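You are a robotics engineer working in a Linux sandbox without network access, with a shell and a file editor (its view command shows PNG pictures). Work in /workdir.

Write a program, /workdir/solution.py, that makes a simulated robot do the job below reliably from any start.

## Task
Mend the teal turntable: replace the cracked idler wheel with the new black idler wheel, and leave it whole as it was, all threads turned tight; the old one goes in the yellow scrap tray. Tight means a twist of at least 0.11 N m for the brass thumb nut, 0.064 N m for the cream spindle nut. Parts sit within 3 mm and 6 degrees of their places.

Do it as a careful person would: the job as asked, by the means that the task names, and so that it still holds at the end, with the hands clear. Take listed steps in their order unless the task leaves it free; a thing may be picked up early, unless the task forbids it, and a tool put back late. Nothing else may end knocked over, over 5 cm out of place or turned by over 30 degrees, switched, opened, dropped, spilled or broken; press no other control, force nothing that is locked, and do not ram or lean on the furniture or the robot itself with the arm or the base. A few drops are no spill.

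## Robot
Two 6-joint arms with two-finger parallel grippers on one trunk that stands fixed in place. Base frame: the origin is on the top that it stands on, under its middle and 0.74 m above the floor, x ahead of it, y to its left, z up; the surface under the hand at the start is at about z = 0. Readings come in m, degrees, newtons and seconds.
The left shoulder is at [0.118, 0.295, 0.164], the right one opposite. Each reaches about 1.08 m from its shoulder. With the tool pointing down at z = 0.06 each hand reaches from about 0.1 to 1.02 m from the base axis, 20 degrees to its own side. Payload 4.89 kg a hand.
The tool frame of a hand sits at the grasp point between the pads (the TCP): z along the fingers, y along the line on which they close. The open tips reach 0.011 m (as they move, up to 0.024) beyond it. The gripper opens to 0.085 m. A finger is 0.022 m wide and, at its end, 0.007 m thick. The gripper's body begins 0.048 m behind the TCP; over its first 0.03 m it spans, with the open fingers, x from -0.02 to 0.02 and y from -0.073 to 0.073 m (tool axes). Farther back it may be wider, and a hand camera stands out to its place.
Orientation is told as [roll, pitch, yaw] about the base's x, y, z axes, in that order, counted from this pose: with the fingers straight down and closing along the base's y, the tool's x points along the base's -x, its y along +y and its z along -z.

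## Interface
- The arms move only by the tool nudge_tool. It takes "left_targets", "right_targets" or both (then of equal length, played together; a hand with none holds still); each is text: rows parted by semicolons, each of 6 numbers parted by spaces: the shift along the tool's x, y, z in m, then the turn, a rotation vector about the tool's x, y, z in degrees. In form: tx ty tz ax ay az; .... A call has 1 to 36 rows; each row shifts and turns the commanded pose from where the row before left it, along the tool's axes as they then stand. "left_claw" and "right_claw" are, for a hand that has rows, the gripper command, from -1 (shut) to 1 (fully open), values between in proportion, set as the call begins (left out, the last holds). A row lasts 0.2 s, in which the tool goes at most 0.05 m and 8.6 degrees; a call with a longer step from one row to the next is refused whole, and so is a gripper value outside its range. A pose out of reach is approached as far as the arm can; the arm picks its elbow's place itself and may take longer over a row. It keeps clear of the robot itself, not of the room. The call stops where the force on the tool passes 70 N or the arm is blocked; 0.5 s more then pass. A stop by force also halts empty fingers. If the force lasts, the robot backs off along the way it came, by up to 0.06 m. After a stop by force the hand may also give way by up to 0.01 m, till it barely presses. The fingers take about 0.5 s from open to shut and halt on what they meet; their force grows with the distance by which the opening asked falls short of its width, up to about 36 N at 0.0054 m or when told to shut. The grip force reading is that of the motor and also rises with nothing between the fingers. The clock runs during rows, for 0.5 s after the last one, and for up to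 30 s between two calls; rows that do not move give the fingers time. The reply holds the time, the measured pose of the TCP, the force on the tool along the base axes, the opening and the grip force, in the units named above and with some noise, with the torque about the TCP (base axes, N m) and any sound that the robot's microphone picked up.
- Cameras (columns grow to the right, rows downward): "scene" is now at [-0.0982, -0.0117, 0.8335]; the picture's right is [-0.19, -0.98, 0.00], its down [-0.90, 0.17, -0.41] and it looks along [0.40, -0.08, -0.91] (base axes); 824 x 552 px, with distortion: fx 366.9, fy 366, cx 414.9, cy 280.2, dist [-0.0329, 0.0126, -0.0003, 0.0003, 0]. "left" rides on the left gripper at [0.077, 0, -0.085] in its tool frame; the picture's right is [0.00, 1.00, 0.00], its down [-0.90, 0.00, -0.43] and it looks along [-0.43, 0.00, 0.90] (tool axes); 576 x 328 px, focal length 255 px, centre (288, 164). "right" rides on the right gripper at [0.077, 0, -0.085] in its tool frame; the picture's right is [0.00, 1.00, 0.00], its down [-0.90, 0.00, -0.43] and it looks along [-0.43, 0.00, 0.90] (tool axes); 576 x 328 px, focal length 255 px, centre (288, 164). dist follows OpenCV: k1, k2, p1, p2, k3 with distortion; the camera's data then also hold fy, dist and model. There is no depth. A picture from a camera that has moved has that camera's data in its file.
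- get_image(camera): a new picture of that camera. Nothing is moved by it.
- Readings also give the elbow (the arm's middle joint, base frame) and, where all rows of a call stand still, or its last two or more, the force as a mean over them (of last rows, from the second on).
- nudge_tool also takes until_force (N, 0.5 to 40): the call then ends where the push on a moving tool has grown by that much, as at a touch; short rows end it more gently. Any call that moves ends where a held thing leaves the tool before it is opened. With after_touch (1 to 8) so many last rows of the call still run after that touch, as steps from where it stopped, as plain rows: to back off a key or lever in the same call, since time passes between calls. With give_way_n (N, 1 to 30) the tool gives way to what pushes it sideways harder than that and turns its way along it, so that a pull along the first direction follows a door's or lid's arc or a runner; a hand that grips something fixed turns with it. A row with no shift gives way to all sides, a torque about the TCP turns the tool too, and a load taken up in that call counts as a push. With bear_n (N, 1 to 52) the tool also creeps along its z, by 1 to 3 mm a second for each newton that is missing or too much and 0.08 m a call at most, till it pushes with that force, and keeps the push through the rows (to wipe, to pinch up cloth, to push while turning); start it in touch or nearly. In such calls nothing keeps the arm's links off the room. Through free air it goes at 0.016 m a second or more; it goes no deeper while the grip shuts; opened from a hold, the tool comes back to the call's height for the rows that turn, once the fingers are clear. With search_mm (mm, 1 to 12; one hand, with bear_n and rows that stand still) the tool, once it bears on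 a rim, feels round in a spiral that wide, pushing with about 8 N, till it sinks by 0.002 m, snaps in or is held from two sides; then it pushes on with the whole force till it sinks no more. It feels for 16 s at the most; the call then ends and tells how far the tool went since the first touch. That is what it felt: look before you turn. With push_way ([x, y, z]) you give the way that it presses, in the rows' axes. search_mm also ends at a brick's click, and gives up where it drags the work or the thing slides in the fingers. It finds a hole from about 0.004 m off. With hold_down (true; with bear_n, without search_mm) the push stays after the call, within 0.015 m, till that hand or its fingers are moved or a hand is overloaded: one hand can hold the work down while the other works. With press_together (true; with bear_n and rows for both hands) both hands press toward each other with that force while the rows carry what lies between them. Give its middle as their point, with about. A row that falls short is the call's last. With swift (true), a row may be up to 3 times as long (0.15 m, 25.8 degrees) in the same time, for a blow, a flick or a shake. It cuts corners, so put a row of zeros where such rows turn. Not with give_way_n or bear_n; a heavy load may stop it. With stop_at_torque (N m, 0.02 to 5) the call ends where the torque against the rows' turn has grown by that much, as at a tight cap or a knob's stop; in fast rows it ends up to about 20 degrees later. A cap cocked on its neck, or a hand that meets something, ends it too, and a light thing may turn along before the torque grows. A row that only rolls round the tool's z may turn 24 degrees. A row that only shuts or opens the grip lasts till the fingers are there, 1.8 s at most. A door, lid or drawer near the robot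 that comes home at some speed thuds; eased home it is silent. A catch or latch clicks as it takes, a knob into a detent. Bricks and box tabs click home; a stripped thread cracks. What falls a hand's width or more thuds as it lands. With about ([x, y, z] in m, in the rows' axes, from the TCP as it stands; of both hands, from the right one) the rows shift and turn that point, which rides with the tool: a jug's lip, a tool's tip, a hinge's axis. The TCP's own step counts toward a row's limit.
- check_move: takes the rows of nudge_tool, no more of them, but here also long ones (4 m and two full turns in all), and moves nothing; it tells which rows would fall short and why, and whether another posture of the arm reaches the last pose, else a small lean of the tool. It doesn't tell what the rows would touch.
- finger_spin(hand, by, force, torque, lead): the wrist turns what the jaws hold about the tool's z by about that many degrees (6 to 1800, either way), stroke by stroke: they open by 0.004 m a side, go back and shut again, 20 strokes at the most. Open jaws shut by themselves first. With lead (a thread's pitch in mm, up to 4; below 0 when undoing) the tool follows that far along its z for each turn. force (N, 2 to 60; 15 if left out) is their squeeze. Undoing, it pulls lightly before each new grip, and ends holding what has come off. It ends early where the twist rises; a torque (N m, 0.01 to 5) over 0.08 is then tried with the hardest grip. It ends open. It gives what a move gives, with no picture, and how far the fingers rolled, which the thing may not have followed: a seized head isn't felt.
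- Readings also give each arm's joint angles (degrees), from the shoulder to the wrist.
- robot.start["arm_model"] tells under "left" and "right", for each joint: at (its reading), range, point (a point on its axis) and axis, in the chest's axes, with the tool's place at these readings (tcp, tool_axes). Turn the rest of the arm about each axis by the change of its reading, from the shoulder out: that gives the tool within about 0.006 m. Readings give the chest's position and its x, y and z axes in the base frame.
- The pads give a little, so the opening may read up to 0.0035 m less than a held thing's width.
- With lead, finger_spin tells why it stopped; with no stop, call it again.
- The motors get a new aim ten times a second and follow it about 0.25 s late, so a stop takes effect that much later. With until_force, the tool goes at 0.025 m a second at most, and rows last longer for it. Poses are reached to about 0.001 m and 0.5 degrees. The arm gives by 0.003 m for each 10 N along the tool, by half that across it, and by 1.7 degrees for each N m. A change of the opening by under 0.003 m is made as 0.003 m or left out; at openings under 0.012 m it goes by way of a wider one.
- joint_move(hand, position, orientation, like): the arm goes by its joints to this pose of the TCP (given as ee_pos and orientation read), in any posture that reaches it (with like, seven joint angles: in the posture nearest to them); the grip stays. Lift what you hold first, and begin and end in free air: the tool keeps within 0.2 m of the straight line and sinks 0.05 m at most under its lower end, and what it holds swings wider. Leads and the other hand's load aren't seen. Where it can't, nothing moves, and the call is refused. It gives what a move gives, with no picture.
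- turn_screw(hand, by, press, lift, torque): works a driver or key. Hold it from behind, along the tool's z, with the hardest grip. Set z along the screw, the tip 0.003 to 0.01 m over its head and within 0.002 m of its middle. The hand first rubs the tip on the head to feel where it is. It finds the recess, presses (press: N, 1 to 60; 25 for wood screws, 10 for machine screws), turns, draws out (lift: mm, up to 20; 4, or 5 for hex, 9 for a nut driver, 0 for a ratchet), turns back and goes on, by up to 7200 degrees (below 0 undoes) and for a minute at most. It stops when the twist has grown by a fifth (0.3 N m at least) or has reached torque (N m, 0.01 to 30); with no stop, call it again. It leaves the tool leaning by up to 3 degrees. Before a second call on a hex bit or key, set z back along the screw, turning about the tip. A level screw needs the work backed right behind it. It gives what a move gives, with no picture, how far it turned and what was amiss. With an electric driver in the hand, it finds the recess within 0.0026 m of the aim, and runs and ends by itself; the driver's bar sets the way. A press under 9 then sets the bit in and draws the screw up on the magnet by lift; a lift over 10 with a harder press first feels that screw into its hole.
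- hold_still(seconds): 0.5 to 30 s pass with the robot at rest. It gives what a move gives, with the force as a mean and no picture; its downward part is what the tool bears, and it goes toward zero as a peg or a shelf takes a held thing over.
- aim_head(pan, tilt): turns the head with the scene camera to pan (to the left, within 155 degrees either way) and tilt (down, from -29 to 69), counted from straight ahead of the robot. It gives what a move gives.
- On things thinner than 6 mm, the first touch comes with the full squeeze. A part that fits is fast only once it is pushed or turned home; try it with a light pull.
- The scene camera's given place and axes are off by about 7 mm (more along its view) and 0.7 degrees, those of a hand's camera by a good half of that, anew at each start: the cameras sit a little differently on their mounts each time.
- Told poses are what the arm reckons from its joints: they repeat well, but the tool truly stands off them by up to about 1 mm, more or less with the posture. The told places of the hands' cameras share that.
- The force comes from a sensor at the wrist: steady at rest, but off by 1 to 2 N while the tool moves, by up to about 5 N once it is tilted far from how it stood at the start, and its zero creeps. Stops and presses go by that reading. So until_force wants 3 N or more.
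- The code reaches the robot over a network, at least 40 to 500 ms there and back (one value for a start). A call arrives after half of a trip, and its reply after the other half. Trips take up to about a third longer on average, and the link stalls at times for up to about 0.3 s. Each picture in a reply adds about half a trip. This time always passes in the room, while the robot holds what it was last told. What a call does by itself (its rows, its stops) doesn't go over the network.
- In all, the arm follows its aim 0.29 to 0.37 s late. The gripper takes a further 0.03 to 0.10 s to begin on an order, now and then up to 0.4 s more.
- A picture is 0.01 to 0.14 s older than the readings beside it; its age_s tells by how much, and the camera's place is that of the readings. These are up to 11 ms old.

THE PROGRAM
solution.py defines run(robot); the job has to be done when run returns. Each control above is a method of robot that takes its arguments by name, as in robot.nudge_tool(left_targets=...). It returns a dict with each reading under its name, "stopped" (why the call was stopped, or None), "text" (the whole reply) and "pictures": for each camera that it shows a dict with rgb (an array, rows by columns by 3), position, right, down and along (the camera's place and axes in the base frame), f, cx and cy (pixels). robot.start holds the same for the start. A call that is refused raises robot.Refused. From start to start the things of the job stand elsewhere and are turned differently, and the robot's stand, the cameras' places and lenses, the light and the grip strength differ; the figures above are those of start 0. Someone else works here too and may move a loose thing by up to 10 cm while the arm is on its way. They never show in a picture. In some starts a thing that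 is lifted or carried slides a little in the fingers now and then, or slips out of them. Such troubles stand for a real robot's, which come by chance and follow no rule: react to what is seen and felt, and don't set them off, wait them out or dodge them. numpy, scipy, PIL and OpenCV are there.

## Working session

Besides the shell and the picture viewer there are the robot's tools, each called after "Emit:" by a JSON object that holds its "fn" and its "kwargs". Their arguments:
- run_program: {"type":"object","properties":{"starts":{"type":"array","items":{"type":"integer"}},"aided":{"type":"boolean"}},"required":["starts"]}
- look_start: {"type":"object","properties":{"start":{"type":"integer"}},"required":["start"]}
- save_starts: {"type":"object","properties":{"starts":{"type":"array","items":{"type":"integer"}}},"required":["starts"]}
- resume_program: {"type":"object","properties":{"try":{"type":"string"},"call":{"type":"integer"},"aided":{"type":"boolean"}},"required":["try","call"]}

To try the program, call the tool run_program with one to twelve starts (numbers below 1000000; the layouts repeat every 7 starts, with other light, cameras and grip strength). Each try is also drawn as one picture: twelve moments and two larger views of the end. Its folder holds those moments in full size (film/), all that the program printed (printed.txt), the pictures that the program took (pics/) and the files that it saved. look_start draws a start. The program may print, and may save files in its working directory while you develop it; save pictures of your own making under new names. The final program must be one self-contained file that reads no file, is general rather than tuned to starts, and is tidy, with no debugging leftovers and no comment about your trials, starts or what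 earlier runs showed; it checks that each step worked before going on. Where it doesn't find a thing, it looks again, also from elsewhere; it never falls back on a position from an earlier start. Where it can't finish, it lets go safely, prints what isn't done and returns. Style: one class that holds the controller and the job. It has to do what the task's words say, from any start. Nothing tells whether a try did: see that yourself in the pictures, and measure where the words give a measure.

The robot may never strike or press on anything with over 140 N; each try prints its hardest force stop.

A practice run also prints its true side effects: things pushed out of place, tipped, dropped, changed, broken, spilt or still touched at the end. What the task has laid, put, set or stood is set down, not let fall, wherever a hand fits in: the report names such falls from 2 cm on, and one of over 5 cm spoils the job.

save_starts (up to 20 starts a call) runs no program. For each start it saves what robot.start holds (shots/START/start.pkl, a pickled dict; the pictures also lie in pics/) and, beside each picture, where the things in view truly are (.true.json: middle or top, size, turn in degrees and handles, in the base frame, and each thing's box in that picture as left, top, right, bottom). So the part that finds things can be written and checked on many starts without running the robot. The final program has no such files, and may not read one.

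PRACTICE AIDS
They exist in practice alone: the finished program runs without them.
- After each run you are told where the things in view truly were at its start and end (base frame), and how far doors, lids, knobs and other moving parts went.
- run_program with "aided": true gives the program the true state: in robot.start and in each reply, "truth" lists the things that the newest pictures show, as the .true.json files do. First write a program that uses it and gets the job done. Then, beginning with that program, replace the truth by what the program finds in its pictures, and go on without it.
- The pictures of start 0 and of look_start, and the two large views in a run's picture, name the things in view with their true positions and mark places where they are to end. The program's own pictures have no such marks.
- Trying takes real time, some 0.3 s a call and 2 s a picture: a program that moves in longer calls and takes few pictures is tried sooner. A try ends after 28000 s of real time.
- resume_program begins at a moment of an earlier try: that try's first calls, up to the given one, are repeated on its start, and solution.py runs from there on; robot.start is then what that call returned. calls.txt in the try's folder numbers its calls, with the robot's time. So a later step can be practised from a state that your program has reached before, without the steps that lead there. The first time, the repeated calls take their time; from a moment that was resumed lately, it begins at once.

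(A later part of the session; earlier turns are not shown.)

```bash
cd /workdir && sed -n 421,900p dev/core.py
```

```text
        self.chassis.pose = max(fits, key=lambda fit: fit[1])[0]

    def places_to_look(self, thing):
        """Where the thing was last seen, then where the scene camera sees it, then all round."""
        if thing.pose is not None:
            yield thing.pose
            yield thing.pose
        pose = self.spot_from_afar(self.look("scene"), thing)
        if pose is not None:
            yield pose

    def locate(self, thing):
        """Finds a thing and measures its pose from two views above it."""
        if thing.fitted:
            views, guess = self.locate_seat(thing), self.seat(thing)
            if thing.twist and thing.pose is not None:
                guess[2] = thing.pose[2]
            thing.pose = guess
            thing.fitted = self.measure(thing, views, guess) and self.is_seated(thing)
            if thing.fitted:
                return
        for guess in self.places_to_look(thing):
            self.travel(guess, self.other_yaw(self.grip_yaw(thing, guess)), opening=None if self.held else LOOK_OPENING)
            view = self.look()
            for radius, floors, swing in ((0.012, [guess[2]], 0.1), (0.14, thing.floors, 0.6 if thing is self.chassis else np.pi)):
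                for pose in self.spot(view, thing, guess, radius, floors, swing)[:2]:
                    near = np.linalg.norm(pose[:2] - view.tool[0][:2]) < 0.015
                    if self.measure(thing, self.two_views(pose, self.grip_yaw(thing, pose), view if near else None), pose):
                        return
        raise RuntimeError(f"the {thing.name} was not found")

    def measure(self, thing, views, guess):
        """Fits a thing's pose to the views; false if they do not show it there."""
        spread = np.array([0.004, 0.004, 0.004, 0.1 * bool(thing.symmetry)])
        pose, quality = self.fit(views, thing.outline, guess, spread, 8)
        if quality < 0.6:
            return False
        floor = min(thing.floors, key=lambda z: abs(z - pose[2]))
        if abs(floor - pose[2]) < 0.002:
            pose = self.fit(views, thing.outline, np.r_[pose[:2], floor, pose[3]], spread * [1, 1, 0, 1], 2.5)[0]
        thing.pose = pose
        return True

    def locate_seat(self, part):
        """Measures the turntable anew from two views above a part's seat, and gives these views."""
        self.chassis.outline = self.deck_with_platter if self.platter.fitted else self.deck
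        for _ in range(3):
            seat = self.seat(part)
            views = self.two_views(seat, self.grip_yaw(part, seat))
            pose, quality = self.fit(views, self.chassis.outline, self.chassis.pose, [0.005, 0.005, 0.001, 0.05], 16)
            if quality > 0.6:
                self.chassis.pose = pose
                return views
            self.locate(self.chassis)
        raise RuntimeError("the turntable was not found")

    def other_yaw(self, yaw):
        return yaw + 90 if yaw < -45 else yaw - 90

    def two_views(self, pose, yaw, first=None):
        """Two pictures from above a pose, a quarter turn apart, the last at this yaw."""
        if first is None:
            self.travel(pose, self.other_yaw(yaw), opening=None if self.held else LOOK_OPENING)
            first = self.look()
        self.travel(pose, yaw)
        return [first, self.look()]

    def spot(self, view, thing, centre, radius, floors, swing=0.0, least=0.55):
        """The poses, best first, at which a view shows the thing, within a radius and a swing of yaw of a pose."""
        size = np.linalg.norm(thing.outline[:, :2], axis=1).max()
        scale = view.f[0] / np.linalg.norm(view.pos - np.r_[centre[:2], floors[0] + thing.height])
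        blur = np.clip(size * scale / 16, 1.0, 5.0)
        pitch = 1.4 * blur / scale
        line = np.arange(-np.ceil(radius / pitch), np.ceil(radius / pitch) + 1) * pitch
        grid = np.stack(np.meshgrid(line, line), -1).reshape(-1, 2)
        grid = grid[np.linalg.norm(grid, axis=1) < radius + pitch] + centre[:2]
        swing = min(swing, thing.symmetry / 2)
        yaws = centre[3] + np.linspace(-swing, swing, 1 + 2 * int(np.ceil(swing * size / pitch / 2)))
        rows = thing.outline[np.linspace(0, len(thing.outline) - 1, 64).astype(int)]
        smooth = cv2.GaussianBlur(view.rgb, (0, 0), blur)
        fields = {}
        for tone in set(map(tuple, rows[:, 10:])):
            slope = np.dstack(np.gradient(smooth @ np.float32(tone))[::-1])
            fields[tone] = slope / (np.linalg.norm(slope, axis=2, keepdims=True) + np.float32(2.5 / blur))
        trials = []
        for z in floors:
            for yaw in yaws:
                score = self.agreement(view, fields, rows, np.c_[grid, np.full(len(grid), z)], yaw)
                trials += [(score[i], np.r_[grid[i], z, yaw]) for i in np.argsort(-score)[:40]]
        found, tried = [], []
        for score, pose in sorted(trials, key=lambda trial: -trial[0]):
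            if len(tried) == 6 or score < 0.2:
                break
            if any(np.linalg.norm(pose[:3] - other[:3]) < 0.4 * size for other in tried):
                continue
            tried.append(pose)
            spread = [3 * pitch, 3 * pitch, 0.002 if view.tool else 0.03, 3 * pitch / size * bool(thing.symmetry)]
            pose, quality = self.fit([view], thing.outline, pose, spread, 3 * blur)
            twin = thing.twin and (self.seat(thing.twin) if thing.twin.fitted and self.chassis.pose is not None else thing.twin.pose)
            if quality >= least and (twin is None or np.linalg.norm(pose[:2] - twin[:2]) > 0.012):
                found.append((quality + score, pose))
        return [pose for _, pose in sorted(found, key=lambda entry: -entry[0])]

    def agreement(self, view, fields, rows, places, yaw):
        """For each place, how well the picture's slopes run across an outline that stands there."""
        total, count = np.zeros(len(places)), np.zeros(len(places))
        for row, p, t, n in zip(rows, *self.placed(rows, np.array([0, 0, 0, yaw]))):
            points = places + p
            uv = self.project(view, points)
            along = self.project(view, points + 1e-4 * t) - uv
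            inward = np.c_[along[:, 1], -along[:, 0]] / (np.linalg.norm(along, axis=1, keepdims=True) + 1e-9)
            used = (row[9] * ((view.pos - points) @ n) >= 0) & np.all((uv > 0) & (uv < np.array(view.rgb.shape[1::-1]) - 1), 1)
            column, line = np.rint(uv[used]).astype(int).T
            total[used] += np.sum(fields[tuple(row[10:])][line, column] * inward[used], 1)
            count += used
        return total / np.maximum(count, 0.4 * len(rows))

    # ------------------------------------------------------------------ outlines

    @staticmethod
    def circle(r, z, side, tone):
        """Rows of point, tangent, outward normal, side (1 near, -1 far, 0 all) and inner tone."""
        n = int(np.clip(r / 0.0004, 20, 120))
        a = (np.arange(n) + 0.5) * 2 * np.pi / n
        c, s, o = np.cos(a), np.sin(a), np.zeros(n)
        return np.c_[r * c, r * s, o + z, -s, c, o, c, s, o, o + side, np.tile(tone, (n, 1))]

    @staticmethod
    def box(x0, x1, y0, y1, z, side, tone, pitch=0.002):
        """The same rows for a level rectangle, without its corners."""
        corners = np.array([[x0, y0, z], [x1, y0, z], [x1, y1, z], [x0, y1, z]])
        rows = []
        for a, b in zip(corners, np.roll(corners, -1, 0)):
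            length = np.linalg.norm(b - a)
            t = (b - a) / length
            rows += [np.r_[a + t * d, t, t[1], -t[0], 0, side, tone] for d in np.arange(pitch, length - pitch / 2, pitch)]
        return np.array(rows)

    @staticmethod
    def placed(outline, pose):
        """An outline's points, tangents and normals at a pose, which may add a lean about x and y."""
        turn = Rotation.from_euler("zxy", np.r_[pose[3:], 0, 0][:3]).as_matrix()
        return outline[:, :3] @ turn.T + pose[:3], outline[:, 3:6] @ turn.T, outline[:, 6:9] @ turn.T

    # ------------------------------------------------------------------ seeing

    def look(self, camera="left"):
        picture = self.robot.get_image(camera=camera)["pictures"][camera]
        view = SimpleNamespace(
            rgb=picture["rgb"].astype(np.float32), told_pos=np.array(picture["position"], float),
            told_axes=np.array([picture["right"], picture["down"], picture["along"]], float),
            f=np.array([picture["f"], picture.get("fy", picture["f"])]),
            centre=np.array([picture["cx"], picture["cy"]]) - 0.5, dist=picture.get("dist"), tool=None)
        if camera != "left":
            return self.mount(view, np.zeros(6))
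        view.tool, view.opening = (self.tcp, self.axes), self.reading["left_opening"]
        view.discs = []
        if self.held:
            size = np.linalg.norm(self.held.outline[:, :2], axis=1).max()
            view.discs += [(self.held.pose[:3] + UP * z, size + 0.001) for z in (0, self.held.height)]
        return self.mount(view, self.camera_fix)

    @staticmethod
    def mount(view, fix):
        """Sets a view's camera from its told place and the correction `fix` (shift, turn)."""
        view.pos = view.told_pos + fix[:3] @ view.told_axes
        view.axes = Rotation.from_rotvec(fix[3:]).as_matrix().T @ view.told_axes
        return view

    @staticmethod
    def project(view, points):
        q = (points - view.pos) @ view.axes.T
        uv = q[..., :2] / np.maximum(q[..., 2:], 1e-3)
        if view.dist is not None:
            r2 = np.minimum(np.sum(uv ** 2, -1, keepdims=True), 2.5)
            uv = uv * (1 + r2 * (view.dist[0] + r2 * view.dist[1]))
        return uv * view.f + view.centre

    def in_sight(self, view, points):
        """Which points lie in the picture and not behind the fingers or the held part."""
        uv = self.project(view, points)
        seen = np.all((uv > 3) & (uv < np.array(view.rgb.shape[1::-1]) - 4), -1)
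        if view.tool is None:
            return seen
        for centre, radius in view.discs:
            share = (view.pos[2] - centre[2]) / np.maximum(view.pos[2] - points[..., 2:], 1e-3)
            off = view.pos + share * (points - view.pos) - centre
            seen &= (share[..., 0] > 1) | (np.linalg.norm(off, axis=-1) > radius)
        tcp, axes = view.tool
        eye, p = (view.pos - tcp) @ axes, (points - tcp) @ axes
        tip, inner = self.tip(view.opening), view.opening / 2 - 0.001
        for back in (-0.001, 0.006, 0.014, 0.024, 0.036, 0.05, 0.07):
            share = (tip - back - eye[2]) / np.maximum(p[..., 2] - eye[2], 1e-3)
            x, y = eye[0] + share * (p[..., 0] - eye[0]), np.abs(eye[1] + share * (p[..., 1] - eye[1]))
            seen &= ~((share < 1.02) & (np.abs(x) < (0.021 if back > 0.03 else 0.013))
                      & (y > (0 if back > 0.06 else inner)) & (y < inner + 0.011 + 0.7 * back))
        return seen

    def edges(self, view, outline, pose, reach):
        """Looks across the outline for the picture's edges, up to `reach` pixels to each side."""
        p, t, n = self.placed(outline, pose)
        ray = view.pos - p
        facing = np.sum(n * ray, 1) / np.linalg.norm(ray, axis=1)
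        used = np.flatnonzero(self.in_sight(view, p) & ((outline[:, 9] == 0) | (outline[:, 9] * facing > 0.02)))
        if len(used) == 0:
            return used, np.zeros((0, 2)), np.zeros((0, 2)), np.zeros(0)
        uv = self.project(view, p[used])
        along = self.project(view, p[used] + 1e-4 * t[used]) - uv
        along /= np.linalg.norm(along, axis=1, keepdims=True) + 1e-9
        across = np.c_[along[:, 1], -along[:, 0]]
        across *= np.sign(np.sum(across * (self.project(view, p[used] + 1e-4 * n[used]) - uv), 1))[:, None]
        steps = np.arange(-reach - 1.5, reach + 1.51, 0.25)
        profile = 0
        for k in (-1, 0, 1):
            m = (uv[:, None] + steps[:, None] * across[:, None] + k * along[:, None]).astype(np.float32)
            profile = profile + cv2.remap(view.rgb, m[..., 0], m[..., 1], cv2.INTER_CUBIC, borderMode=cv2.BORDER_REPLICATE)
        slope = gaussian_filter1d(profile, 2.0, axis=1, order=1) * 4 / 3
        strength = -np.einsum("nsc,nc->ns", slope, outline[used, 10:])
        peak = (strength[:, 1:-1] > strength[:, :-2]) & (strength[:, 1:-1] >= strength[:, 2:])
        merit = peak * strength[:, 1:-1] * np.exp(-0.5 * (steps[1:-1] / reach) ** 2) * (np.abs(steps[1:-1]) < reach + 0.5)
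        i, k = np.argmax(merit, 1) + 1, np.arange(len(used))
        a, b, c = strength[k, i - 1], strength[k, i], strength[k, i + 1]
        offset = steps[i] + 0.25 * np.clip(0.5 * (a - c) / np.minimum(a - 2 * b + c, -1e-6), -1, 1)
        return used, uv + offset[:, None] * across, across, np.clip((b - 1.5) / 6, 0, 1) * (merit.max(1) > 0)

    def fit(self, views, outline, pose, spread, reach=4.0, calibrate=False):
        """Moves an outline onto the edges in the views; `spread` says how far each pose value may go.

        Gives the pose and the share of the outline in sight that lies on an edge."""
        pose, spread = np.array(pose, float), np.array(spread, float)
        free = np.flatnonzero(spread > 0)
        start, scale = pose[free], spread[free]
        if calibrate:
            start, scale = np.r_[start, np.zeros(6)], np.r_[scale, 0.004, 0.004, 0.008, [0.007] * 3]
        x = np.zeros(len(start))

        def apply(x):
            values = start + x * scale
            pose[free] = values[:len(free)]
            if calibrate:
                self.camera_fix = values[len(free):]
                for view in views:
                    self.mount(view, self.camera_fix)

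        def misses(x):
            apply(x)
            points = self.placed(outline, pose)[0]
            return np.concatenate([np.sum((self.project(view, points[used]) - uv) * across, 1)
                                   for view, (used, uv, across, _) in zip(views, found)])

        apply(x)
        for width in [w for w in (16.0, 8.0, 4.0, 2.5) if w <= reach] + [1.5, 1.5]:
            found = [self.edges(view, outline, pose, width) for view in views]
            trust = np.concatenate([entry[3] for entry in found])
            if trust.sum() < 5:
                return pose, 0.0
            miss = misses(x)
            slope = np.stack([(misses(x + 1e-3 * e) - miss) * 1e3 for e in np.eye(len(x))], 1)
            step = np.zeros(len(x))
            for soft in (1.0, 0.6, 0.4, 0.3, 0.25, 0.25):
                weight = trust / (1 + ((miss + slope @ step) / (soft * width)) ** 2) ** 2 / (0.3 * width) ** 2
                step = -np.linalg.solve((slope.T * weight) @ slope + np.eye(len(x)), (slope.T * weight) @ miss + x)
            x = x + step
            apply(x)
        on_edge = (np.abs(misses(x)) < 0.8) * np.minimum(2 * trust, 1)
        return pose, float(on_edge.sum() / max(len(on_edge), 0.2 * len(outline) * len(views)))

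    # ------------------------------------------------------------------ moving

    @property
    def tcp(self):
        return np.array(self.reading["left_ee_pos"], float)

    @property
    def axes(self):
        return self.tool_axes(*self.reading["left_orientation"][::-1])

    @property
    def wrist(self):
        return self.reading["left_joint angles"][-1]

    @property
    def yaw(self):
        """The hand's yaw in degrees, counted on through whole turns as the wrist is wound."""
        yaw = self.reading["left_orientation"][2]
        return yaw + 360 * round((self.wrist - self.reading["left_joint angles"][0] - yaw) / 360)

    @property
    def force(self):
        return np.array(self.reading.get("left_mean force", self.reading["left_ft_force"]), float)

    @staticmethod
    def tool_axes(yaw, pitch=0.0, roll=0.0):
        return Rotation.from_euler("xyz", [roll, pitch, yaw], degrees=True).as_matrix() @ FINGERS_DOWN

    @staticmethod
    def tip(opening):
        """How far the fingertips reach beyond the TCP at this opening."""
        return float(np.interp(opening, [0.016, 0.032, 0.044, 0.06, 0.085], [0.0243, 0.0233, 0.022, 0.019, 0.011]))

    def arm_base(self, hand):
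        """Where an arm's first, upright axis meets the table."""
        start = self.robot.start
        return np.array(start["arm_model"][hand]["point"][0][:2]) + start["chest position"][:2]

    def play(self, rows, opening=None, hand="left", **options):
        """Runs rows on a hand, in as many calls as it takes; false if a call was stopped."""
        if opening is not None:
            options[hand + "_claw"] = float(np.clip(2 * opening / FULL_OPENING - 1, -1, 1))
        for first in range(0, len(rows), 36):
            options[hand + "_targets"] = "; ".join(" ".join(f"{v:.6f}" for v in row) for row in rows[first:first + 36])
            self.reading = self.robot.nudge_tool(**options)
            if self.held:
                self.follow(self.held)
            if self.reading["stopped"]:
                return False
        return True

    def follow(self, part):
        """Keeps the held part's pose up to date and notices when it is gone."""
        part.pose = np.r_[self.tcp + self.axes @ part.offset, np.radians(self.yaw)]
        if not self.grips(part):
            self.held = None
            raise self.Slipped()

    @staticmethod
    def line_rows(start, axes, end, end_axes, step=0.048):
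        """Rows for a straight move with an even turn."""
        turn = Rotation.from_matrix(axes.T @ end_axes).as_rotvec(degrees=True)
        n = int(max(1, np.ceil(np.linalg.norm(end - start) / step), np.ceil(np.linalg.norm(turn) / 8.4)))
        return [np.r_[(end - start) / n @ axes @ Rotation.from_rotvec(turn * k / n, degrees=True).as_matrix(), turn / n]
                for k in range(n)]

    @staticmethod
    def roll_rows(degrees, advance=0.0, rate=24.0):
        """Rows that turn the hand clockwise, seen from above, while it advances along its fingers."""
        n = int(max(1, np.ceil(abs(degrees) / rate)))
        return [np.array([0, 0, advance, 0, 0, degrees]) / n] * n

    def go(self, *stops, opening=None):
        """Moves the hand, fingers down, through (point, yaw) stops and lets it settle."""
        point, axes, yaw, rows = self.tcp, self.axes, self.yaw, []
        for end, end_yaw in stops:
            on_the_way = min(8.0 * np.ceil(np.linalg.norm(end - point) / 0.048), 120.0)
            beforehand = np.sign(yaw - end_yaw) * max(abs(yaw - end_yaw) - on_the_way, 0.0)
            if beforehand:
                rows += self.roll_rows(beforehand)
                axes = axes @ Rotation.from_rotvec(UP * beforehand, degrees=True).as_matrix()
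            rows += self.line_rows(point, axes, end, self.tool_axes(end_yaw))
            point, axes, yaw = end, self.tool_axes(end_yaw), end_yaw
        return self.play(rows + [STILL], opening)

    def shift(self, by, step=0.048, rest=0, **options):
        n = int(max(1, np.ceil(np.linalg.norm(by) / step)))
        return self.play([np.r_[by @ self.tool_axes(self.yaw) / n, 0, 0, 0]] * n + [STILL] * rest, **options)

    def feel_down(self, depth, force, step):
        """Lowers the hand by up to this depth; true if it touched something."""
        return not self.shift(-UP * depth, step, until_force=force)

    def travel(self, to, yaw, height=CRUISE, opening=None):
        """Goes to above a place: up, across, round the robot's column and the arm's own base, and down."""
        start, end = self.tcp, np.r_[to[:2], height]
        level = max(start[2], height)
        stops = [(np.r_[start[:2], level], self.yaw)] if start[2] < level - 0.003 else []
        way = end[:2] - start[:2]
        for centre, room in ((np.zeros(2), 0.2), (self.arm_base("left"), 0.275)):
            share = (centre - start[:2]) @ way / (way @ way + 1e-9)
            out = start[:2] + share * way - centre
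            if 0.1 < share < 0.9 and np.linalg.norm(way) > 0.15 and np.linalg.norm(out) < room + 0.04:
                stops.append((np.r_[centre + out * room / np.linalg.norm(out), level], self.yaw + share * (yaw - self.yaw)))
        if np.linalg.norm(way) > 0.03 and level > height + 0.003:
            stops.append((np.r_[end[:2], level], yaw))
        self.go(*stops, (end, yaw), opening=opening)

    def align(self, point, yaw):
        """Comes down onto a point from just above it until the hand stands truly over it."""
        for _ in range(4):
            if not self.go((point + UP * 0.004, yaw), (point, yaw)):
                return
            if np.linalg.norm((self.tcp - point)[:2]) < 0.00035 and abs(self.yaw - yaw) < 0.45:
                return

    def clear_right_arm(self):
        """Swings the idle right arm, high over everything, round to the robot's back."""
        base = self.arm_base("right")
        point, axes = np.array(self.reading["right_ee_pos"]), self.tool_axes(*self.reading["right_orientation"][::-1])
        stops = [(np.r_[point[:2], 0.45], axes)]
        for yaw in (0, -40, -80, -120):
            stops.append((np.r_[base, 0] + Rotation.from_rotvec(UP * yaw, degrees=True).apply([0.45, 0.127, 0.45]),
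                          self.tool_axes(yaw)))
        rows = []
        for end, end_axes in stops:
            rows += self.line_rows(point, axes, end, end_axes)
            point, axes = end, end_axes
        if not self.play(rows, hand="right"):
            raise RuntimeError("the right arm could not be moved out of the way")


def run(robot):
    TurntableMender(robot).run()
```

```bash
cd /workdir && cat dev/wrap.py dev/ed.py dev/h.py; ls runs dev
```

```text
# ---------------------------------------------------------------- development wrapper
import pickle, time, traceback, sys
_t0 = time.time(); _log = open('log.txt', 'w'); _print = print
def log(*a):
    _log.write(' '.join(str(x) for x in a) + '\n'); _log.flush()
def print(*a):
    log('PRINT', *a); _print(*a)
def mm(x): return '[' + ' '.join('%.1f' % v for v in np.asarray(x) * 1000) + ']'
def who(skip=('play', 'go', 'shift', 'nudge_tool', 'look', 'fit', 'get_image', '<lambda>', 'run', '<module>', 'call')):
    f = sys._getframe(1); out = []
    while f and len(out) < 3:
        if f.f_code.co_name not in skip: out.append(f.f_code.co_name)
        if f.f_code.co_name == 'run': break
        f = f.f_back
    return '<'.join(out)
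class Spy:
    def __init__(s, robot): s.r = robot; s.start = dict(robot.start); s.Refused = robot.Refused; s.n = 0; s.shots = []; s.truth = []
    def __getattr__(s, name):
        def call(**k):
            r = getattr(s.r, name)(**k); s.n += 1
            if name == 'get_image':
                s.truth = r.get('truth', []); cam = k['camera']
                s.shots.append(dict(tag=who(), n=s.n, cam=cam, pic={a: b for a, b in r['pictures'][cam].items() if a != 'rgb'}, truth=s.truth, fix=s.m.camera_fix.copy(),
                    held=s.m.held and (s.m.held.name, s.m.held.pose.copy()), read={a: b for a, b in s.m.reading.items() if a not in ('pictures', 'text', 'truth', 'arm_model')}))
                log('%d  pic %d' % (s.n, len(s.shots) - 1), who())
            elif 'left_ee_pos' in r:
                extra = [l for l in r['text'].split('\n') if not l.startswith(('right', 'left_', 'chest', 'head', 'time_s', 'left joints'))]
                log('%d t%.0f' % (s.n, r['time_s']), who(), mm(r['left_ee_pos']), *r['left_orientation'], 'j%.0f' % r['left_joint angles'][-1], 'F', *['%.1f' % v for v in r.get('left_mean force', r['left_ft_force'])], 'T', r['left_torque'][2], 'o%.1f' % (r['left_opening'] * 1000), '%.0f' % r['left_grip_force'], *extra)
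            return r
        return call
class Dev(TurntableMender):
    quiet = False
    def spot(s, view, thing, *a, **k):
        s.quiet = True; f = super().spot(view, thing, *a, **k); s.quiet = False
        log('     spot', thing.name, a[1], [mm(p[:3]) for p in f[:3]]); return f
    def fit(s, views, outline, pose, spread, *a, **k):
        p, q = super().fit(views, outline, pose, spread, *a, **k)
        if not s.quiet: log('     fit', who(), mm(p[:3]), 'moved', mm((p - pose)[:3]), np.round(np.degrees(p[3:]), 1), 'q%.2f' % q, mm(s.camera_fix) if k.get('calibrate') else '')
        return p, q
    def locate(s, thing):
        super().locate(thing)
        t = [t for t in s.robot.truth if t['name'].split()[-2:] == thing.name.split()[-2:] or t['name'].endswith(thing.name)]
        log('     LOCATED', thing.name, mm(thing.pose[:3]), 'fitted' if thing.fitted else '', 'off seat ' + mm((thing.pose - s.seat(thing))[:3]) if thing.fitted else '', [(x.get('centre', x.get('top'))[:2], x.get('foot_top_z'), x.get('tilt')) for x in t])
    def take_off(s, part): log('=== OFF', part.name, '(real %.0f s)' % (time.time() - _t0)); super().take_off(part)
    def put_on(s, part): log('=== ON', part.name, '(real %.0f s)' % (time.time() - _t0)); super().put_on(part)
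    def choose_parking(s):
        super().choose_parking(); log('     parking', [mm(p.parking[:2]) for p in (s.platter, s.spindle_nut, s.ring)])
def run(robot):
    spy = Spy(robot); m = spy.m = Dev(spy)
    try: m.run()
    except Exception: print(traceback.format_exc())
    pickle.dump(spy.shots, open('shots.pkl', 'wb'))
class Ed:
    def __init__(s, f='/workdir/dev/core.py'): s.f = f; s.s = open(f).read()
    def rep(s, a, b):
        assert s.s.count(a) == 1, (s.s.count(a), a); s.s = s.s.replace(a, b)
    def between(s, a, b, new):
        assert s.s.count(a) == 1, (s.s.count(a), a)
        i = s.s.index(a); j = s.s.index(b, i + 1); s.s = s.s[:i] + new + s.s[j:]
    def save(s): open(s.f, 'w').write(s.s)
"""offline harness round core.py"""
import sys, pickle, json, glob, time, numpy as np, cv2
from types import SimpleNamespace
sys.path.insert(0, '/workdir/dev')
from core import *
np.set_printoptions(suppress=True, linewidth=220)
START = pickle.load(open('/workdir/shots/0/start.pkl', 'rb'))
class Fake:
    Refused = KeyError
    def __init__(s): s.start = START
    def get_image(s, camera): return {'pictures': {camera: s.pic}}
def M(): return TurntableMender(Fake())
_c = {}
def load(run):
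    if run not in _c:
        S = pickle.load(open(f'/workdir/runs/{run}/shots.pkl', 'rb'))
        if S and 'rgb' not in S[0]['pic']:
            fs = [f for f in sorted(glob.glob(f'/workdir/runs/{run}/pics/*.png'), key=lambda f: int(f.split('/')[-1].split('_')[0]))]
            fs = fs[len(fs) - len(S):]
            for s, f in zip(S, fs): s['file'] = f
        _c[run] = S
    return _c[run]
def V(m, s):
    if 'rgb' not in s['pic']: s['pic']['rgb'] = cv2.imread(s['file'])[..., ::-1].copy()
    if 'fix' in s: m.camera_fix = s['fix']
    m.robot.pic = s['pic']; m.reading = s['read']; return m.look(s['cam'])
def T(s, key, i=0):
    t = [t for t in s['truth'] if key in t['name'] and 'foot_top_z' in t][i]; return np.array([*t['centre'][:2], t['foot_top_z'][0], np.radians(t['yaw'])])
def draw(v, view, outline, pose, half=50, size=400):
    p, t, n = v.placed(outline, pose); c = np.round(v.project(view, p).mean(0)); sc = size / (2 * half)
    im = cv2.resize(cv2.getRectSubPix(np.clip(view.rgb[..., ::-1], 0, 255).astype(np.uint8), (2 * half, 2 * half), (c[0] + .5, c[1] + .5)), (size, size), interpolation=cv2.INTER_CUBIC)
    used, uv, across, trust = v.edges(view, outline, pose, 1.5)
    for q, u, w in zip(v.project(view, p[used]), uv, trust):
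        good = np.linalg.norm(q - u) < .8 and w > .3
        cv2.circle(im, tuple(np.round(((q - c + half - .5) * sc - .5) * 8).astype(int)), 10, (0, 255, 0) if good else (255, 0, 255), -1, cv2.LINE_AA, 3)
    return cv2.rotate(im, cv2.ROTATE_180) if view.tool is not None else im
def sheet(ims, cols, out='/workdir/v/a.png'):
    while len(ims) % cols: ims.append(np.zeros_like(ims[0]))
    cv2.imwrite(out, np.vstack([np.hstack(ims[k:k + cols]) for k in range(0, len(ims), cols)]))
def calib(run):
    m = M(); sh = [s for s in load(run) if s['tag'] == 'calib']; views = [V(m, s) for s in sh]
    p = T(sh[0], 'platter'); p[2] = 0.052
    m.fit(views, m.mat, p, [.02, .02, 0, 0], 16, True); return m
dev:
base.py
cal.pkl
core.py
e1.py
e2.py
e3.py
e4.py
e5.py
e6.py
e7.py
ed.py
h.py
mont.py
sh.py
t1.py
t10.py
t11.py
t2.py
t3.py
t4.py
t5.py
t6.py
t7.py
t8.py
t9.py
vis0.py
vision.py
vt.py
wrap.py
zoom.py

runs:
002_start0
003_start0
004_start0
005_start0
006_start0
007_start0
007_start1
007_start4
008_start10
008_start2
009_start0
009_start1
009_start2
009_start3
009_start4
009_start5
009_start6
010_start0
010_start1
010_start2
010_start3
010_start4
010_start5
010_start6
```

Emit:
{"fn": "run_program", "kwargs": {"starts": [0,1,2,3], "aided": true}}

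```text
start 0: the program ran to its end; ended at 637 s after 345 calls; force stops 0; side effects: none; picture: runs/011_start0/film.png
truly, at the start (base frame, m): teal turntable middle [0.209, 0.067, 0.062], turned -97.0 degrees; black idler wheel middle [0.037, -0.232, 0.024], turned -101.0 degrees; turntable platter middle [0.213, 0.105, 0.081], turned -97.0 degrees; red centre ring middle [0.213, 0.105, 0.101], turned -97.0 degrees; cream spindle nut middle [0.213, 0.105, 0.119], turned -97.0 degrees; yellow scrap tray top [0.23, -0.192, 0.004], turned -113.0 degrees; turntable leaflet middle [0.457, 0.027, 0.133], turned -88.0 degrees; orange flannel middle [0.596, 0.442, 0.007], its own corners [[0.685, 0.589, 0.001], [0.535, 0.593, 0.001], [0.523, 0.293, 0.001], [0.622, 0.293, 0.021]], 40% lying open
truly, at the end (base frame, m): teal turntable middle [0.195, 0.071, 0.062], turned -97.0 degrees; black idler wheel middle [0.133, 0.117, 0.06], turned -65.0 degrees; blue keeper bar middle [0.134, 0.117, 0.072], turned -96.0 degrees; brass thumb nut middle [0.271, 0.069, 0.052], turned -165.0 degrees; brass thumb nut middle [0.129, 0.085, 0.085], turned -97.0 degrees; cream spindle nut middle [0.35, 0.329, 0.009], turned -161.0 degrees; cracked idler wheel middle [0.23, -0.192, 0.012], turned -135.0 degrees; yellow scrap tray top [0.23, -0.192, 0.004], turned -113.0 degrees; turntable leaflet middle [0.457, 0.027, 0.133], turned -88.0 degrees; yellow scrap tray middle [0.23, -0.192, 0.013], turned -113.0 degrees; spare part board middle [0.037, -0.232, 0.013], turned -101.0 degrees
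The brass thumb nut slipped out of the fingers; looking for it.
Stopped: the brass thumb nut was not found. Not done: screw on the first brass thumb nut; screw on the second brass thumb nut; fit the platter; fit the red centre ring; screw on the cream spindle nut.

start 1: the program ran to its end; ended at 483 s after 224 calls; force stops 0; side effects: none; picture: runs/011_start1/film.png
truly, at the start (base frame, m): teal turntable middle [0.194, 0.004, 0.062], turned -91.0 degrees; black idler wheel middle [0.082, -0.247, 0.024], turned -84.0 degrees; turntable platter middle [0.195, 0.042, 0.081], turned -91.0 degrees; red centre ring middle [0.195, 0.042, 0.101], turned -91.0 degrees; cream spindle nut middle [0.195, 0.042, 0.119], turned -91.0 degrees; yellow scrap tray top [0.238, -0.29, 0.004], turned -93.0 degrees; turntable leaflet middle [0.434, 0.023, 0.133], turned -93.0 degrees; red bead middle [0.51, -0.4, 0.014], turned -8.0 degrees; orange flannel middle [0.596, 0.442, 0.007], its own corners [[0.685, 0.589, 0.001], [0.535, 0.593, 0.001], [0.523, 0.293, 0.001], [0.622, 0.293, 0.021]], 40% lying open; yellow scrap tray middle [0.238, -0.29, 0.013], turned -93.0 degrees
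truly, at the end (base frame, m): teal turntable middle [0.194, 0.004, 0.062], turned -91.0 degrees; black idler wheel middle [0.082, -0.247, 0.024], turned -84.0 degrees; blue keeper bar middle [0.268, 0.085, 0.049], turned -91.0 degrees; turntable platter middle [0.346, 0.521, 0.029], turned -90.0 degrees; red centre ring middle [0.416, 0.324, 0.008], turned -90.0 degrees; brass thumb nut middle [0.265, 0.008, 0.052], turned -143.0 degrees; brass thumb nut middle [0.259, -0.031, 0.052], turned -146.0 degrees; cream spindle nut middle [0.345, 0.325, 0.009], turned -148.0 degrees; cracked idler wheel middle [0.128, 0.043, 0.06], turned -91.0 degrees; yellow scrap tray top [0.238, -0.29, 0.004], turned -93.0 degrees; turntable leaflet middle [0.434, 0.023, 0.133], turned -93.0 degrees; yellow scrap tray middle [0.238, -0.29, 0.013], turned -93.0 degrees
Stopped: the cracked idler wheel was not found. Not done: put the cracked wheel in the scrap tray; fit the new wheel; fit the blue keeper bar; screw on the first brass thumb nut; screw on the second brass thumb nut; fit the platter; fit the red centre ring; screw on the cream spindle nut.

start 2: the program ran to its end; ended at 1277 s after 639 calls; force stops 0; side effects: none; picture: runs/011_start2/film.png
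truly, at the start (base frame, m): teal turntable middle [0.2, 0.015, 0.062], turned -94.0 degrees; black idler wheel middle [0.074, -0.262, 0.024], turned -102.0 degrees; turntable platter middle [0.203, 0.053, 0.081], turned -94.0 degrees; red centre ring middle [0.203, 0.053, 0.101], turned -94.0 degrees; cream spindle nut middle [0.203, 0.053, 0.119], turned -94.0 degrees; yellow scrap tray top [0.246, -0.25, 0.004], turned -121.0 degrees; turntable leaflet middle [0.447, 0.029, 0.133], turned -87.0 degrees; red bead middle [0.51, -0.4, 0.014], turned -8.0 degrees; orange flannel middle [0.596, 0.442, 0.007], its own corners [[0.685, 0.589, 0.001], [0.535, 0.593, 0.001], [0.523, 0.293, 0.001], [0.622, 0.293, 0.021]], 40% lying open
truly, at the end (base frame, m): teal turntable middle [0.2, 0.016, 0.062], turned -94.0 degrees; turntable platter middle [0.203, 0.053, 0.081], turned -94.0 degrees; red centre ring middle [0.203, 0.053, 0.101], turned -94.0 degrees; cream spindle nut middle [0.203, 0.054, 0.119], turned -147.0 degrees; cracked idler wheel middle [0.246, -0.249, 0.012], turned -134.0 degrees; yellow scrap tray top [0.246, -0.25, 0.004], turned -121.0 degrees; turntable leaflet middle [0.447, 0.029, 0.133], turned -87.0 degrees; yellow scrap tray middle [0.246, -0.25, 0.013], turned -121.0 degrees; spare part board middle [0.074, -0.262, 0.013], turned -102.0 degrees
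The turntable is mended.

start 3: the program ran to its end; ended at 739 s after 457 calls; force stops 0; side effects: none; picture: runs/011_start3/film.png
truly, at the start (base frame, m): teal turntable middle [0.184, 0.075, 0.062], turned -94.0 degrees; black idler wheel middle [0.064, -0.22, 0.024], turned -93.0 degrees; turntable platter middle [0.187, 0.113, 0.081], turned -94.0 degrees; red centre ring middle [0.187, 0.113, 0.101], turned -94.0 degrees; cream spindle nut middle [0.187, 0.113, 0.119], turned -94.0 degrees; yellow scrap tray top [0.256, -0.213, 0.004], turned -98.0 degrees; turntable leaflet middle [0.452, 0.059, 0.133], turned -83.0 degrees; orange flannel middle [0.596, 0.442, 0.007], its own corners [[0.685, 0.589, 0.001], [0.535, 0.593, 0.001], [0.523, 0.293, 0.001], [0.622, 0.293, 0.021]], 40% lying open; yellow scrap tray middle [0.256, -0.213, 0.013], turned -98.0 degrees
truly, at the end (base frame, m): teal turntable middle [0.121, 0.11, 0.062], turned -58.0 degrees; black idler wheel middle [0.044, 0.107, 0.06], turned -16.0 degrees; blue keeper bar middle [0.044, 0.106, 0.072], turned -58.0 degrees; turntable platter middle [0.345, 0.519, 0.029], turned -91.0 degrees; red centre ring middle [0.42, 0.375, 0.008], turned -90.0 degrees; brass thumb nut middle [0.173, 0.152, 0.052], turned -120.0 degrees; brass thumb nut middle [0.061, 0.08, 0.08], turned -132.0 degrees; cream spindle nut middle [0.355, 0.359, 0.009], turned -155.0 degrees; cracked idler wheel middle [0.255, -0.214, 0.012], turned -136.0 degrees; yellow scrap tray top [0.256, -0.213, 0.004], turned -98.0 degrees; spare part board middle [0.064, -0.22, 0.013], turned -93.0 degrees; yellow scrap tray middle [0.256, -0.213, 0.013], turned -98.0 degrees; turntable leaflet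 middle [0.452, 0.059, 0.133], turned -83.0 degrees
Stopped: the brass thumb nut would not go on. Not done: screw on the second brass thumb nut; fit the platter; fit the red centre ring; screw on the cream spindle nut.
```

```bash
cd /workdir && ls runs/011_start0 && sed -n '/=== ON blue/,$p' runs/011_start0/log.txt | cut -c1-260 | head -120
```

```text
calls.txt
film
film.png
log.txt
pics
printed.txt
shots.pkl
solution.py
=== ON blue keeper bar (real 1403 s)
265 t514 travel<locate<locate [289.3 141.0 162.4] -0.1 -0.3 -6.9 j22 F 0.2 0.2 -0.1 T 0.0 o57.5 0
266  pic 54 locate<locate<put_on
     spot blue keeper bar 0.012 ['[290.3 141.2 46.4]']
267 t517 travel<two_views<locate [290.0 141.1 161.8] -0.3 0.1 -96.2 j-68 F 0.1 -0.2 -0.1 T -0.01 o57.5 0
268  pic 55 two_views<locate<locate
     fit measure<locate<locate [289.4 141.2 45.8] moved [-0.9 -0.0 -0.6] [-96.7] q0.80 
     fit measure<locate<locate [289.4 141.3 46.0] moved [-0.0 0.1 0.0] [-96.7] q0.80 
     LOCATED blue keeper bar [289.4 141.3 46.0]   [([0.289, 0.141], [0.046, 0.052], 0)]
269 t518 travel<straddle<pick [289.2 141.3 161.5] 0.3 0.0 -96.7 j-68 F -0.1 -0.6 0.6 T -0.02 o27.5 0
270 t520 align<straddle<pick [289.1 141.3 79.4] -0.1 0.0 -96.7 j-68 F 1.2 -0.5 1.3 T 0.01 o27.5 0
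271 t522 feel_down<straddle<pick [289.3 141.4 71.6] -0.1 0.0 -96.7 j-68 F 0.1 -1.0 0.7 T 0.0 o27.5 0
272 t523 grip<pick<put_on [289.3 141.4 71.6] -0.1 0.0 -96.7 j-68 F 0.0 -1.1 1.0 T 0.0 o15.9 36
273 t524 lift<put_on<put_on [289.2 141.3 83.2] -0.1 0.0 -96.7 j-68 F 0.3 -0.5 -0.1 T -0.01 o15.9 36
274 t526 lift<put_on<put_on [289.3 141.2 162.3] -0.1 0.0 -96.6 j-68 F 0.6 -0.3 -0.9 T -0.01 o15.9 36
275 t528 travel<two_views<locate_seat [146.7 112.6 162.0] 0.1 0.2 -6.7 j43 F 0.6 -0.6 -0.2 T 0.0 o15.9 36
276  pic 56 two_views<locate_seat<insert
277 t530 travel<two_views<locate_seat [145.9 112.9 161.4] 0.5 0.1 -96.4 j-46 F 1.4 0.1 -0.2 T -0.01 o15.9 35
278  pic 57 two_views<locate_seat<insert
     fit locate_seat<insert<put_on [213.0 105.6 -0.1] moved [0.3 0.2 -0.2] [-96.5] q0.99 
279  pic 58 check_hold<insert<put_on
     fit check_hold<insert<put_on [145.9 113.1 136.0] moved [-0.2 0.2 0.2] [-96.4   0.3  -0.5] q0.98 
280 t533 align<insert<put_on [146.4 113.5 114.6] -0.3 -0.1 -96.4 j-47 F 0.4 -0.1 0.0 T 0.01 o15.9 36
281 t537 feel_down<insert<put_on [146.4 113.6 94.1] -0.3 -0.1 -96.4 j-47 F 0.0 -1.1 1.0 T 0.01 o15.9 36 stopped in row 18 (left hand): the force on the tool changed by as much as was asked; the commanded pose now lies on the row's line, as far along as the too
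282 t538 release<insert<put_on [146.4 113.6 94.1] -0.3 -0.1 -96.4 j-47 F 0.1 -1.0 0.5 T 0.0 o24.8 0
283 t540 release<insert<put_on [146.5 113.4 103.7] -0.3 -0.1 -96.4 j-47 F 0.4 0.4 -0.1 T -0.01 o24.8 0
284 t542 travel<two_views<locate_seat [147.3 113.5 161.7] 0.2 -0.1 -6.6 j43 F 0.5 -0.6 0.0 T 0.0 o58.1 0
285  pic 59 two_views<locate_seat<locate
286 t544 travel<two_views<locate_seat [145.9 112.8 161.6] 0.1 -0.1 -96.6 j-47 F 0.6 -0.9 0.4 T -0.01 o58.1 0
287  pic 60 two_views<locate_seat<locate
     fit locate_seat<locate<locate [212.7 105.5 -0.1] moved [-0.3 -0.1 0.1] [-96.5] q0.97 
     fit measure<locate<locate [146.1 113.5 69.2] moved [-0.2 0.4 0.7] [-96.3] q0.97 
     LOCATED blue keeper bar [146.1 113.5 69.2] fitted off seat [-0.2 0.4 0.7] [([0.146, 0.113], [0.069, 0.075], 0)]
=== ON brass thumb nut (real 1468 s)
288 t547 travel<locate<locate [271.5 26.8 161.9] 0.0 0.1 -6.3 j38 F 0.1 0.3 0.6 T 0.01 o58.1 0
289  pic 61 locate<locate<put_on
     spot brass thumb nut 0.012 ['[271.1 26.0 43.8]']
290 t549 travel<two_views<locate [270.3 25.4 162.5] -0.2 0.0 -96.8 j-52 F 0.2 0.2 0.2 T 0.01 o58.1 0
291  pic 62 two_views<locate<locate
     fit measure<locate<locate [270.3 26.1 45.4] moved [-0.8 0.1 1.6] [-96.9] q0.81 
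     fit measure<locate<locate [270.1 26.1 46.0] moved [-0.1 0.0 0.0] [-96.9] q0.82 
     LOCATED brass thumb nut [270.1 26.1 46.0]   [([0.28, 0.066], [0.046, 0.058], 0), ([0.271, 0.026], [0.046, 0.058], 0)]
292 t551 travel<straddle<pick [269.8 26.5 161.5] -0.2 0.0 -96.7 j-52 F 0.4 0.2 -0.4 T 0.0 o32.1 0
293 t553 align<straddle<pick [271.4 25.7 85.4] 0.4 -0.3 -96.2 j-52 F 0.3 -0.5 0.8 T 0.0 o32.1 0
294 t554 align<straddle<pick [269.3 26.3 85.2] 0.0 0.3 -96.7 j-52 F 0.8 -0.5 -0.3 T 0.01 o32.1 0
295 t556 align<straddle<pick [270.3 26.1 84.7] 0.0 -0.2 -96.7 j-52 F 0.9 -0.1 0.5 T 0.01 o32.1 0
296 t557 feel_down<straddle<pick [270.4 25.7 72.0] 0.0 -0.3 -96.7 j-52 F 0.2 -0.1 0.7 T 0.02 o32.1 0
297 t558 grip<pick<put_on [270.4 25.7 72.0] 0.0 -0.3 -96.7 j-52 F 0.4 -0.1 0.8 T 0.02 o19.7 36
298 t560 lift<put_on<put_on [270.3 26.1 84.2] 0.0 -0.2 -96.7 j-52 F 0.2 -0.2 -0.4 T 0.0 o19.7 36
299 t562 lift<put_on<put_on [271.2 26.1 161.9] 0.0 -0.3 -96.7 j-52 F 0.5 0.2 -0.6 T 0.0 o19.7 36
300 t564 travel<two_views<locate_seat [142.0 81.3 161.9] 0.3 0.1 -6.7 j47 F 1.1 -0.5 0.4 T 0.01 o19.7 36
301  pic 63 two_views<locate_seat<insert
302 t566 travel<two_views<locate_seat [143.2 81.1 162.2] 0.2 0.1 -96.2 j-42 F -0.5 -0.1 0.3 T 0.01 o19.7 36
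303  pic 64 two_views<locate_seat<insert
     fit locate_seat<insert<put_on [212.6 105.5 -0.2] moved [-0.0 0.0 -0.1] [-96.5] q0.95 
304  pic 65 check_hold<insert<put_on
     fit check_hold<insert<put_on [142.7 81.5 136.5] moved [-0.7 -0.2 0.3] [-96.2   0.3  -0.9] q0.60 
305 t568 align<insert<put_on [142.1 80.8 115.2] -0.3 -0.4 -96.7 j-43 F 0.6 -0.5 1.0 T 0.01 o19.7 36
306 t570 align<insert<put_on [142.9 80.2 115.3] 0.2 0.0 -96.2 j-42 F 0.2 0.5 0.4 T 0.0 o19.7 36
307 t571 align<insert<put_on [142.1 81.1 114.8] 0.2 0.0 -96.7 j-43 F 0.3 0.1 -0.4 T 0.0 o19.7 36
308 t572 align<insert<put_on [142.4 80.9 114.8] -0.3 0.0 -96.7 j-43 F 0.5 -0.3 -0.1 T 0.0 o19.7 36
309 t575 feel_down<insert<put_on [142.8 81.0 106.5] -0.3 0.0 -96.7 j-43 F 0.2 0.1 0.8 T 0.03 o19.7 36 stopped in row 7 (left hand): the force on the tool changed by as much as was asked; the commanded pose now lies on the row's line, as far along as the tool g
310 t576 release<insert<put_on [142.8 81.0 106.5] -0.3 0.0 -96.7 j-43 F 0.3 -0.2 0.7 T 0.01 o28.4 0
311 t577 release<insert<put_on [142.6 81.4 121.2] -0.3 0.0 -96.7 j-43 F 0.6 -0.7 0.4 T -0.01 o28.4 0
312 t580 travel<two_views<locate_seat [142.7 80.7 161.6] 0.0 0.0 -6.4 j47 F 1.0 -0.5 -0.3 T 0.0 o57.5 0
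313  pic 66 two_views<locate_seat<locate
314 t582 travel<two_views<locate_seat [142.8 81.8 161.6] -0.1 0.0 -96.4 j-43 F 0.7 0.1 -0.2 T 0.0 o57.5 0
315  pic 67 two_views<locate_seat<locate
     fit locate_seat<locate<locate [212.5 105.7 -0.1] moved [-0.2 0.2 0.1] [-96.6] q0.95 
     fit measure<locate<locate [142.4 81.5 79.7] moved [-0.1 0.0 -0.8] [-96.6] q0.84 
     LOCATED brass thumb nut [142.4 81.5 79.7] fitted off seat [-0.1 0.0 5.2] [([0.28, 0.066], [0.046, 0.058], 0), ([0.143, 0.081], [0.08, 0.092], 0)]
316 t584 travel<straddle<screw_tight [142.5 80.5 162.3] -0.1 0.0 -96.8 j-43 F 0.8 -0.1 0.6 T 0.0 o31.6 0
317 t585 align<straddle<screw_tight [142.1 82.0 118.9] 0.3 0.1 -96.3 j-42 F 0.6 0.2 0.2 T 0.01 o31.6 0
318 t586 align<straddle<screw_tight [142.3 81.9 118.7] -0.2 0.2 -96.8 j-43 F 0.4 0.5 0.2 T 0.0 o31.6 0
319 t588 align<straddle<screw_tight [143.0 81.8 118.9] 0.3 0.1 -96.3 j-42 F 0.9 -0.2 0.8 T 0.01 o31.6 0
320 t589 align<straddle<screw_tight [141.9 81.2 119.0] -0.3 -0.3 -96.8 j-43 F 0.8 0.1 -0.4 T 0.01 o31.6 0
321 t591 feel_down<straddle<screw_tight [142.0 80.9 105.2] -0.3 -0.3 -96.8 j-43 F 0.2 -0.1 0.5 T 0.02 o31.6 0
322 t594 regrip<screw_tight<put_on [142.1 80.9 105.2] 0.1 0.2 111.7 j165 F 0.5 -0.5 0.3 T 0.02 o27.5 0
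323 t595 grip<regrip<screw_tight [142.6 81.1 105.7] 0.0 0.2 111.7 j165 F 2.3 0.5 0.7 T 0.0 o20.0 36
324 t599 turn_nut<screw_tight<put_on [142.4 81.2 104.4] 0.1 0.1 141.7 j-165 F 3.5 -0.4 2.7 T 0.02 o20.0 36
325 t603 regrip<screw_tight<put_on [142.3 80.8 102.9] 0.5 0.2 111.4 j165 F 1.1 -0.6 0.5 T 0.0 o28.1 0
326 t605 grip<regrip<screw_tight [142.6 81.2 103.2] 0.4 0.1 111.4 j165 F 2.4 0.4 1.2 T 0.02 o19.7 36
327 t608 turn_nut<screw_tight<put_on [142.8 81.1 102.1] 0.1 0.3 140.8 j-166 F 3.6 -1.1 0.1 T 0.0 o19.7 35
328 t610 comes_off<screw_tight<put_on [142.8 81.1 102.1] 0.2 0.1 140.9 j-166 F 4.7 -1.8 -2.8 T 0.0 o19.7 36
329 t611 screw_tight<put_on<put_on [142.8 81.1 102.1] 0.2 0.1 140.9 j-166 F 3.6 -0.1 0.4 T -0.01 o19.7 36
330 t613 release<screw_tight<put_on [141.8 81.3 102.2] 0.2 0.1 140.9 j-165 F 1.0 -0.7 0.7 T 0.0 o29.2 0
331 t614 release<screw_tight<put_on [141.8 81.5 115.8] 0.2 0.1 140.9 j-165 F 0.2 0.0 0.4 T -0.01 o29.2 0
332 t616 travel<straddle<pick [142.4 80.9 162.3] -0.2 -0.2 -96.1 j-42 F 0.4 -0.7 -0.5 T -0.01 o32.4 0
333 t618 align<straddle<pick [142.6 81.7 119.7] -0.2 0.3 -96.6 j-43 F 0.1 -0.3 0.4 T 0.02 o32.4 0
334 t619 feel_down<straddle<pick [142.6 81.7 106.9] -0.2 0.3 -96.6 j-43 F 0.6 0.2 0.2 T 0.01 o32.4 0
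335 t621 grip<pick<put_on [142.4 81.8 107.0] -0.2 0.3 -96.6 j-43 F 0.1 0.1 0.5 T 0.02 o20.0 36
336 t622 lift<put_on<put_on [142.1 82.4 106.7] -0.3 0.4 -96.6 j-43 F -2.4 2.5 1.1 T 0.01 o20.0 36 stopped in row 3 (left hand): the force on the tool changed by as much as was asked; the commanded pose now lies on the row's line, as far along as the tool got
337 t624 lift<put_on<put_on [143.0 81.7 162.4] -0.2 0.3 -96.6 j-43 F 0.9 -0.5 0.6 T 0.0 o0.0 27 stopped in row 3 (left hand): the held thing left the tool; the commanded pose is now the measured one
PRINT The brass thumb nut slipped out of the fingers; looking for it.
338 t626 travel<locate<locate [143.0 81.7 162.3] -0.1 0.0 -6.5 j47 F 0.5 -0.3 0.6 T 0.01 o58.3 0
339  pic 68 locate<locate<put_on
     spot brass thumb nut 0.012 []
     spot brass thumb nut 0.14 []
340 t628 travel<locate<locate [142.6 80.7 161.4] -0.1 0.0 -6.6 j47 F 0.7 0.3 0.3 T 0.01 o58.3 0
341  pic 69 locate<locate<put_on
     spot brass thumb nut 0.012 []
     spot brass thumb nut 0.14 []
342  pic 70 places_to_look<locate<locate
     spot brass thumb nut 0.5 ['[133.2 78.0 -5.6]', '[494.0 -420.0 0.2]', '[497.3 -422.3 -4.4]']
343 t634 travel<locate<locate [133.0 78.1 162.8] 0.4 0.0 -6.5 j49 F 0.8 -0.1 0.5 T 0.01 o58.3 0
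344  pic 71 locate<locate<put_on
     spot brass thumb nut 0.012 []
     spot brass thumb nut 0.14 []
PRINT Stopped: the brass thumb nut was not found. Not done: screw on the first brass thumb nut; screw on the second brass thumb nut; fit the platter; fit the red centre ring; screw on the cream spindle nut.
345 t637 withdraw [132.9 78.6 299.5] 0.3 -0.1 -6.5 j49 F 0.3 0.4 -0.4 T 0.0 o58.3 0
```

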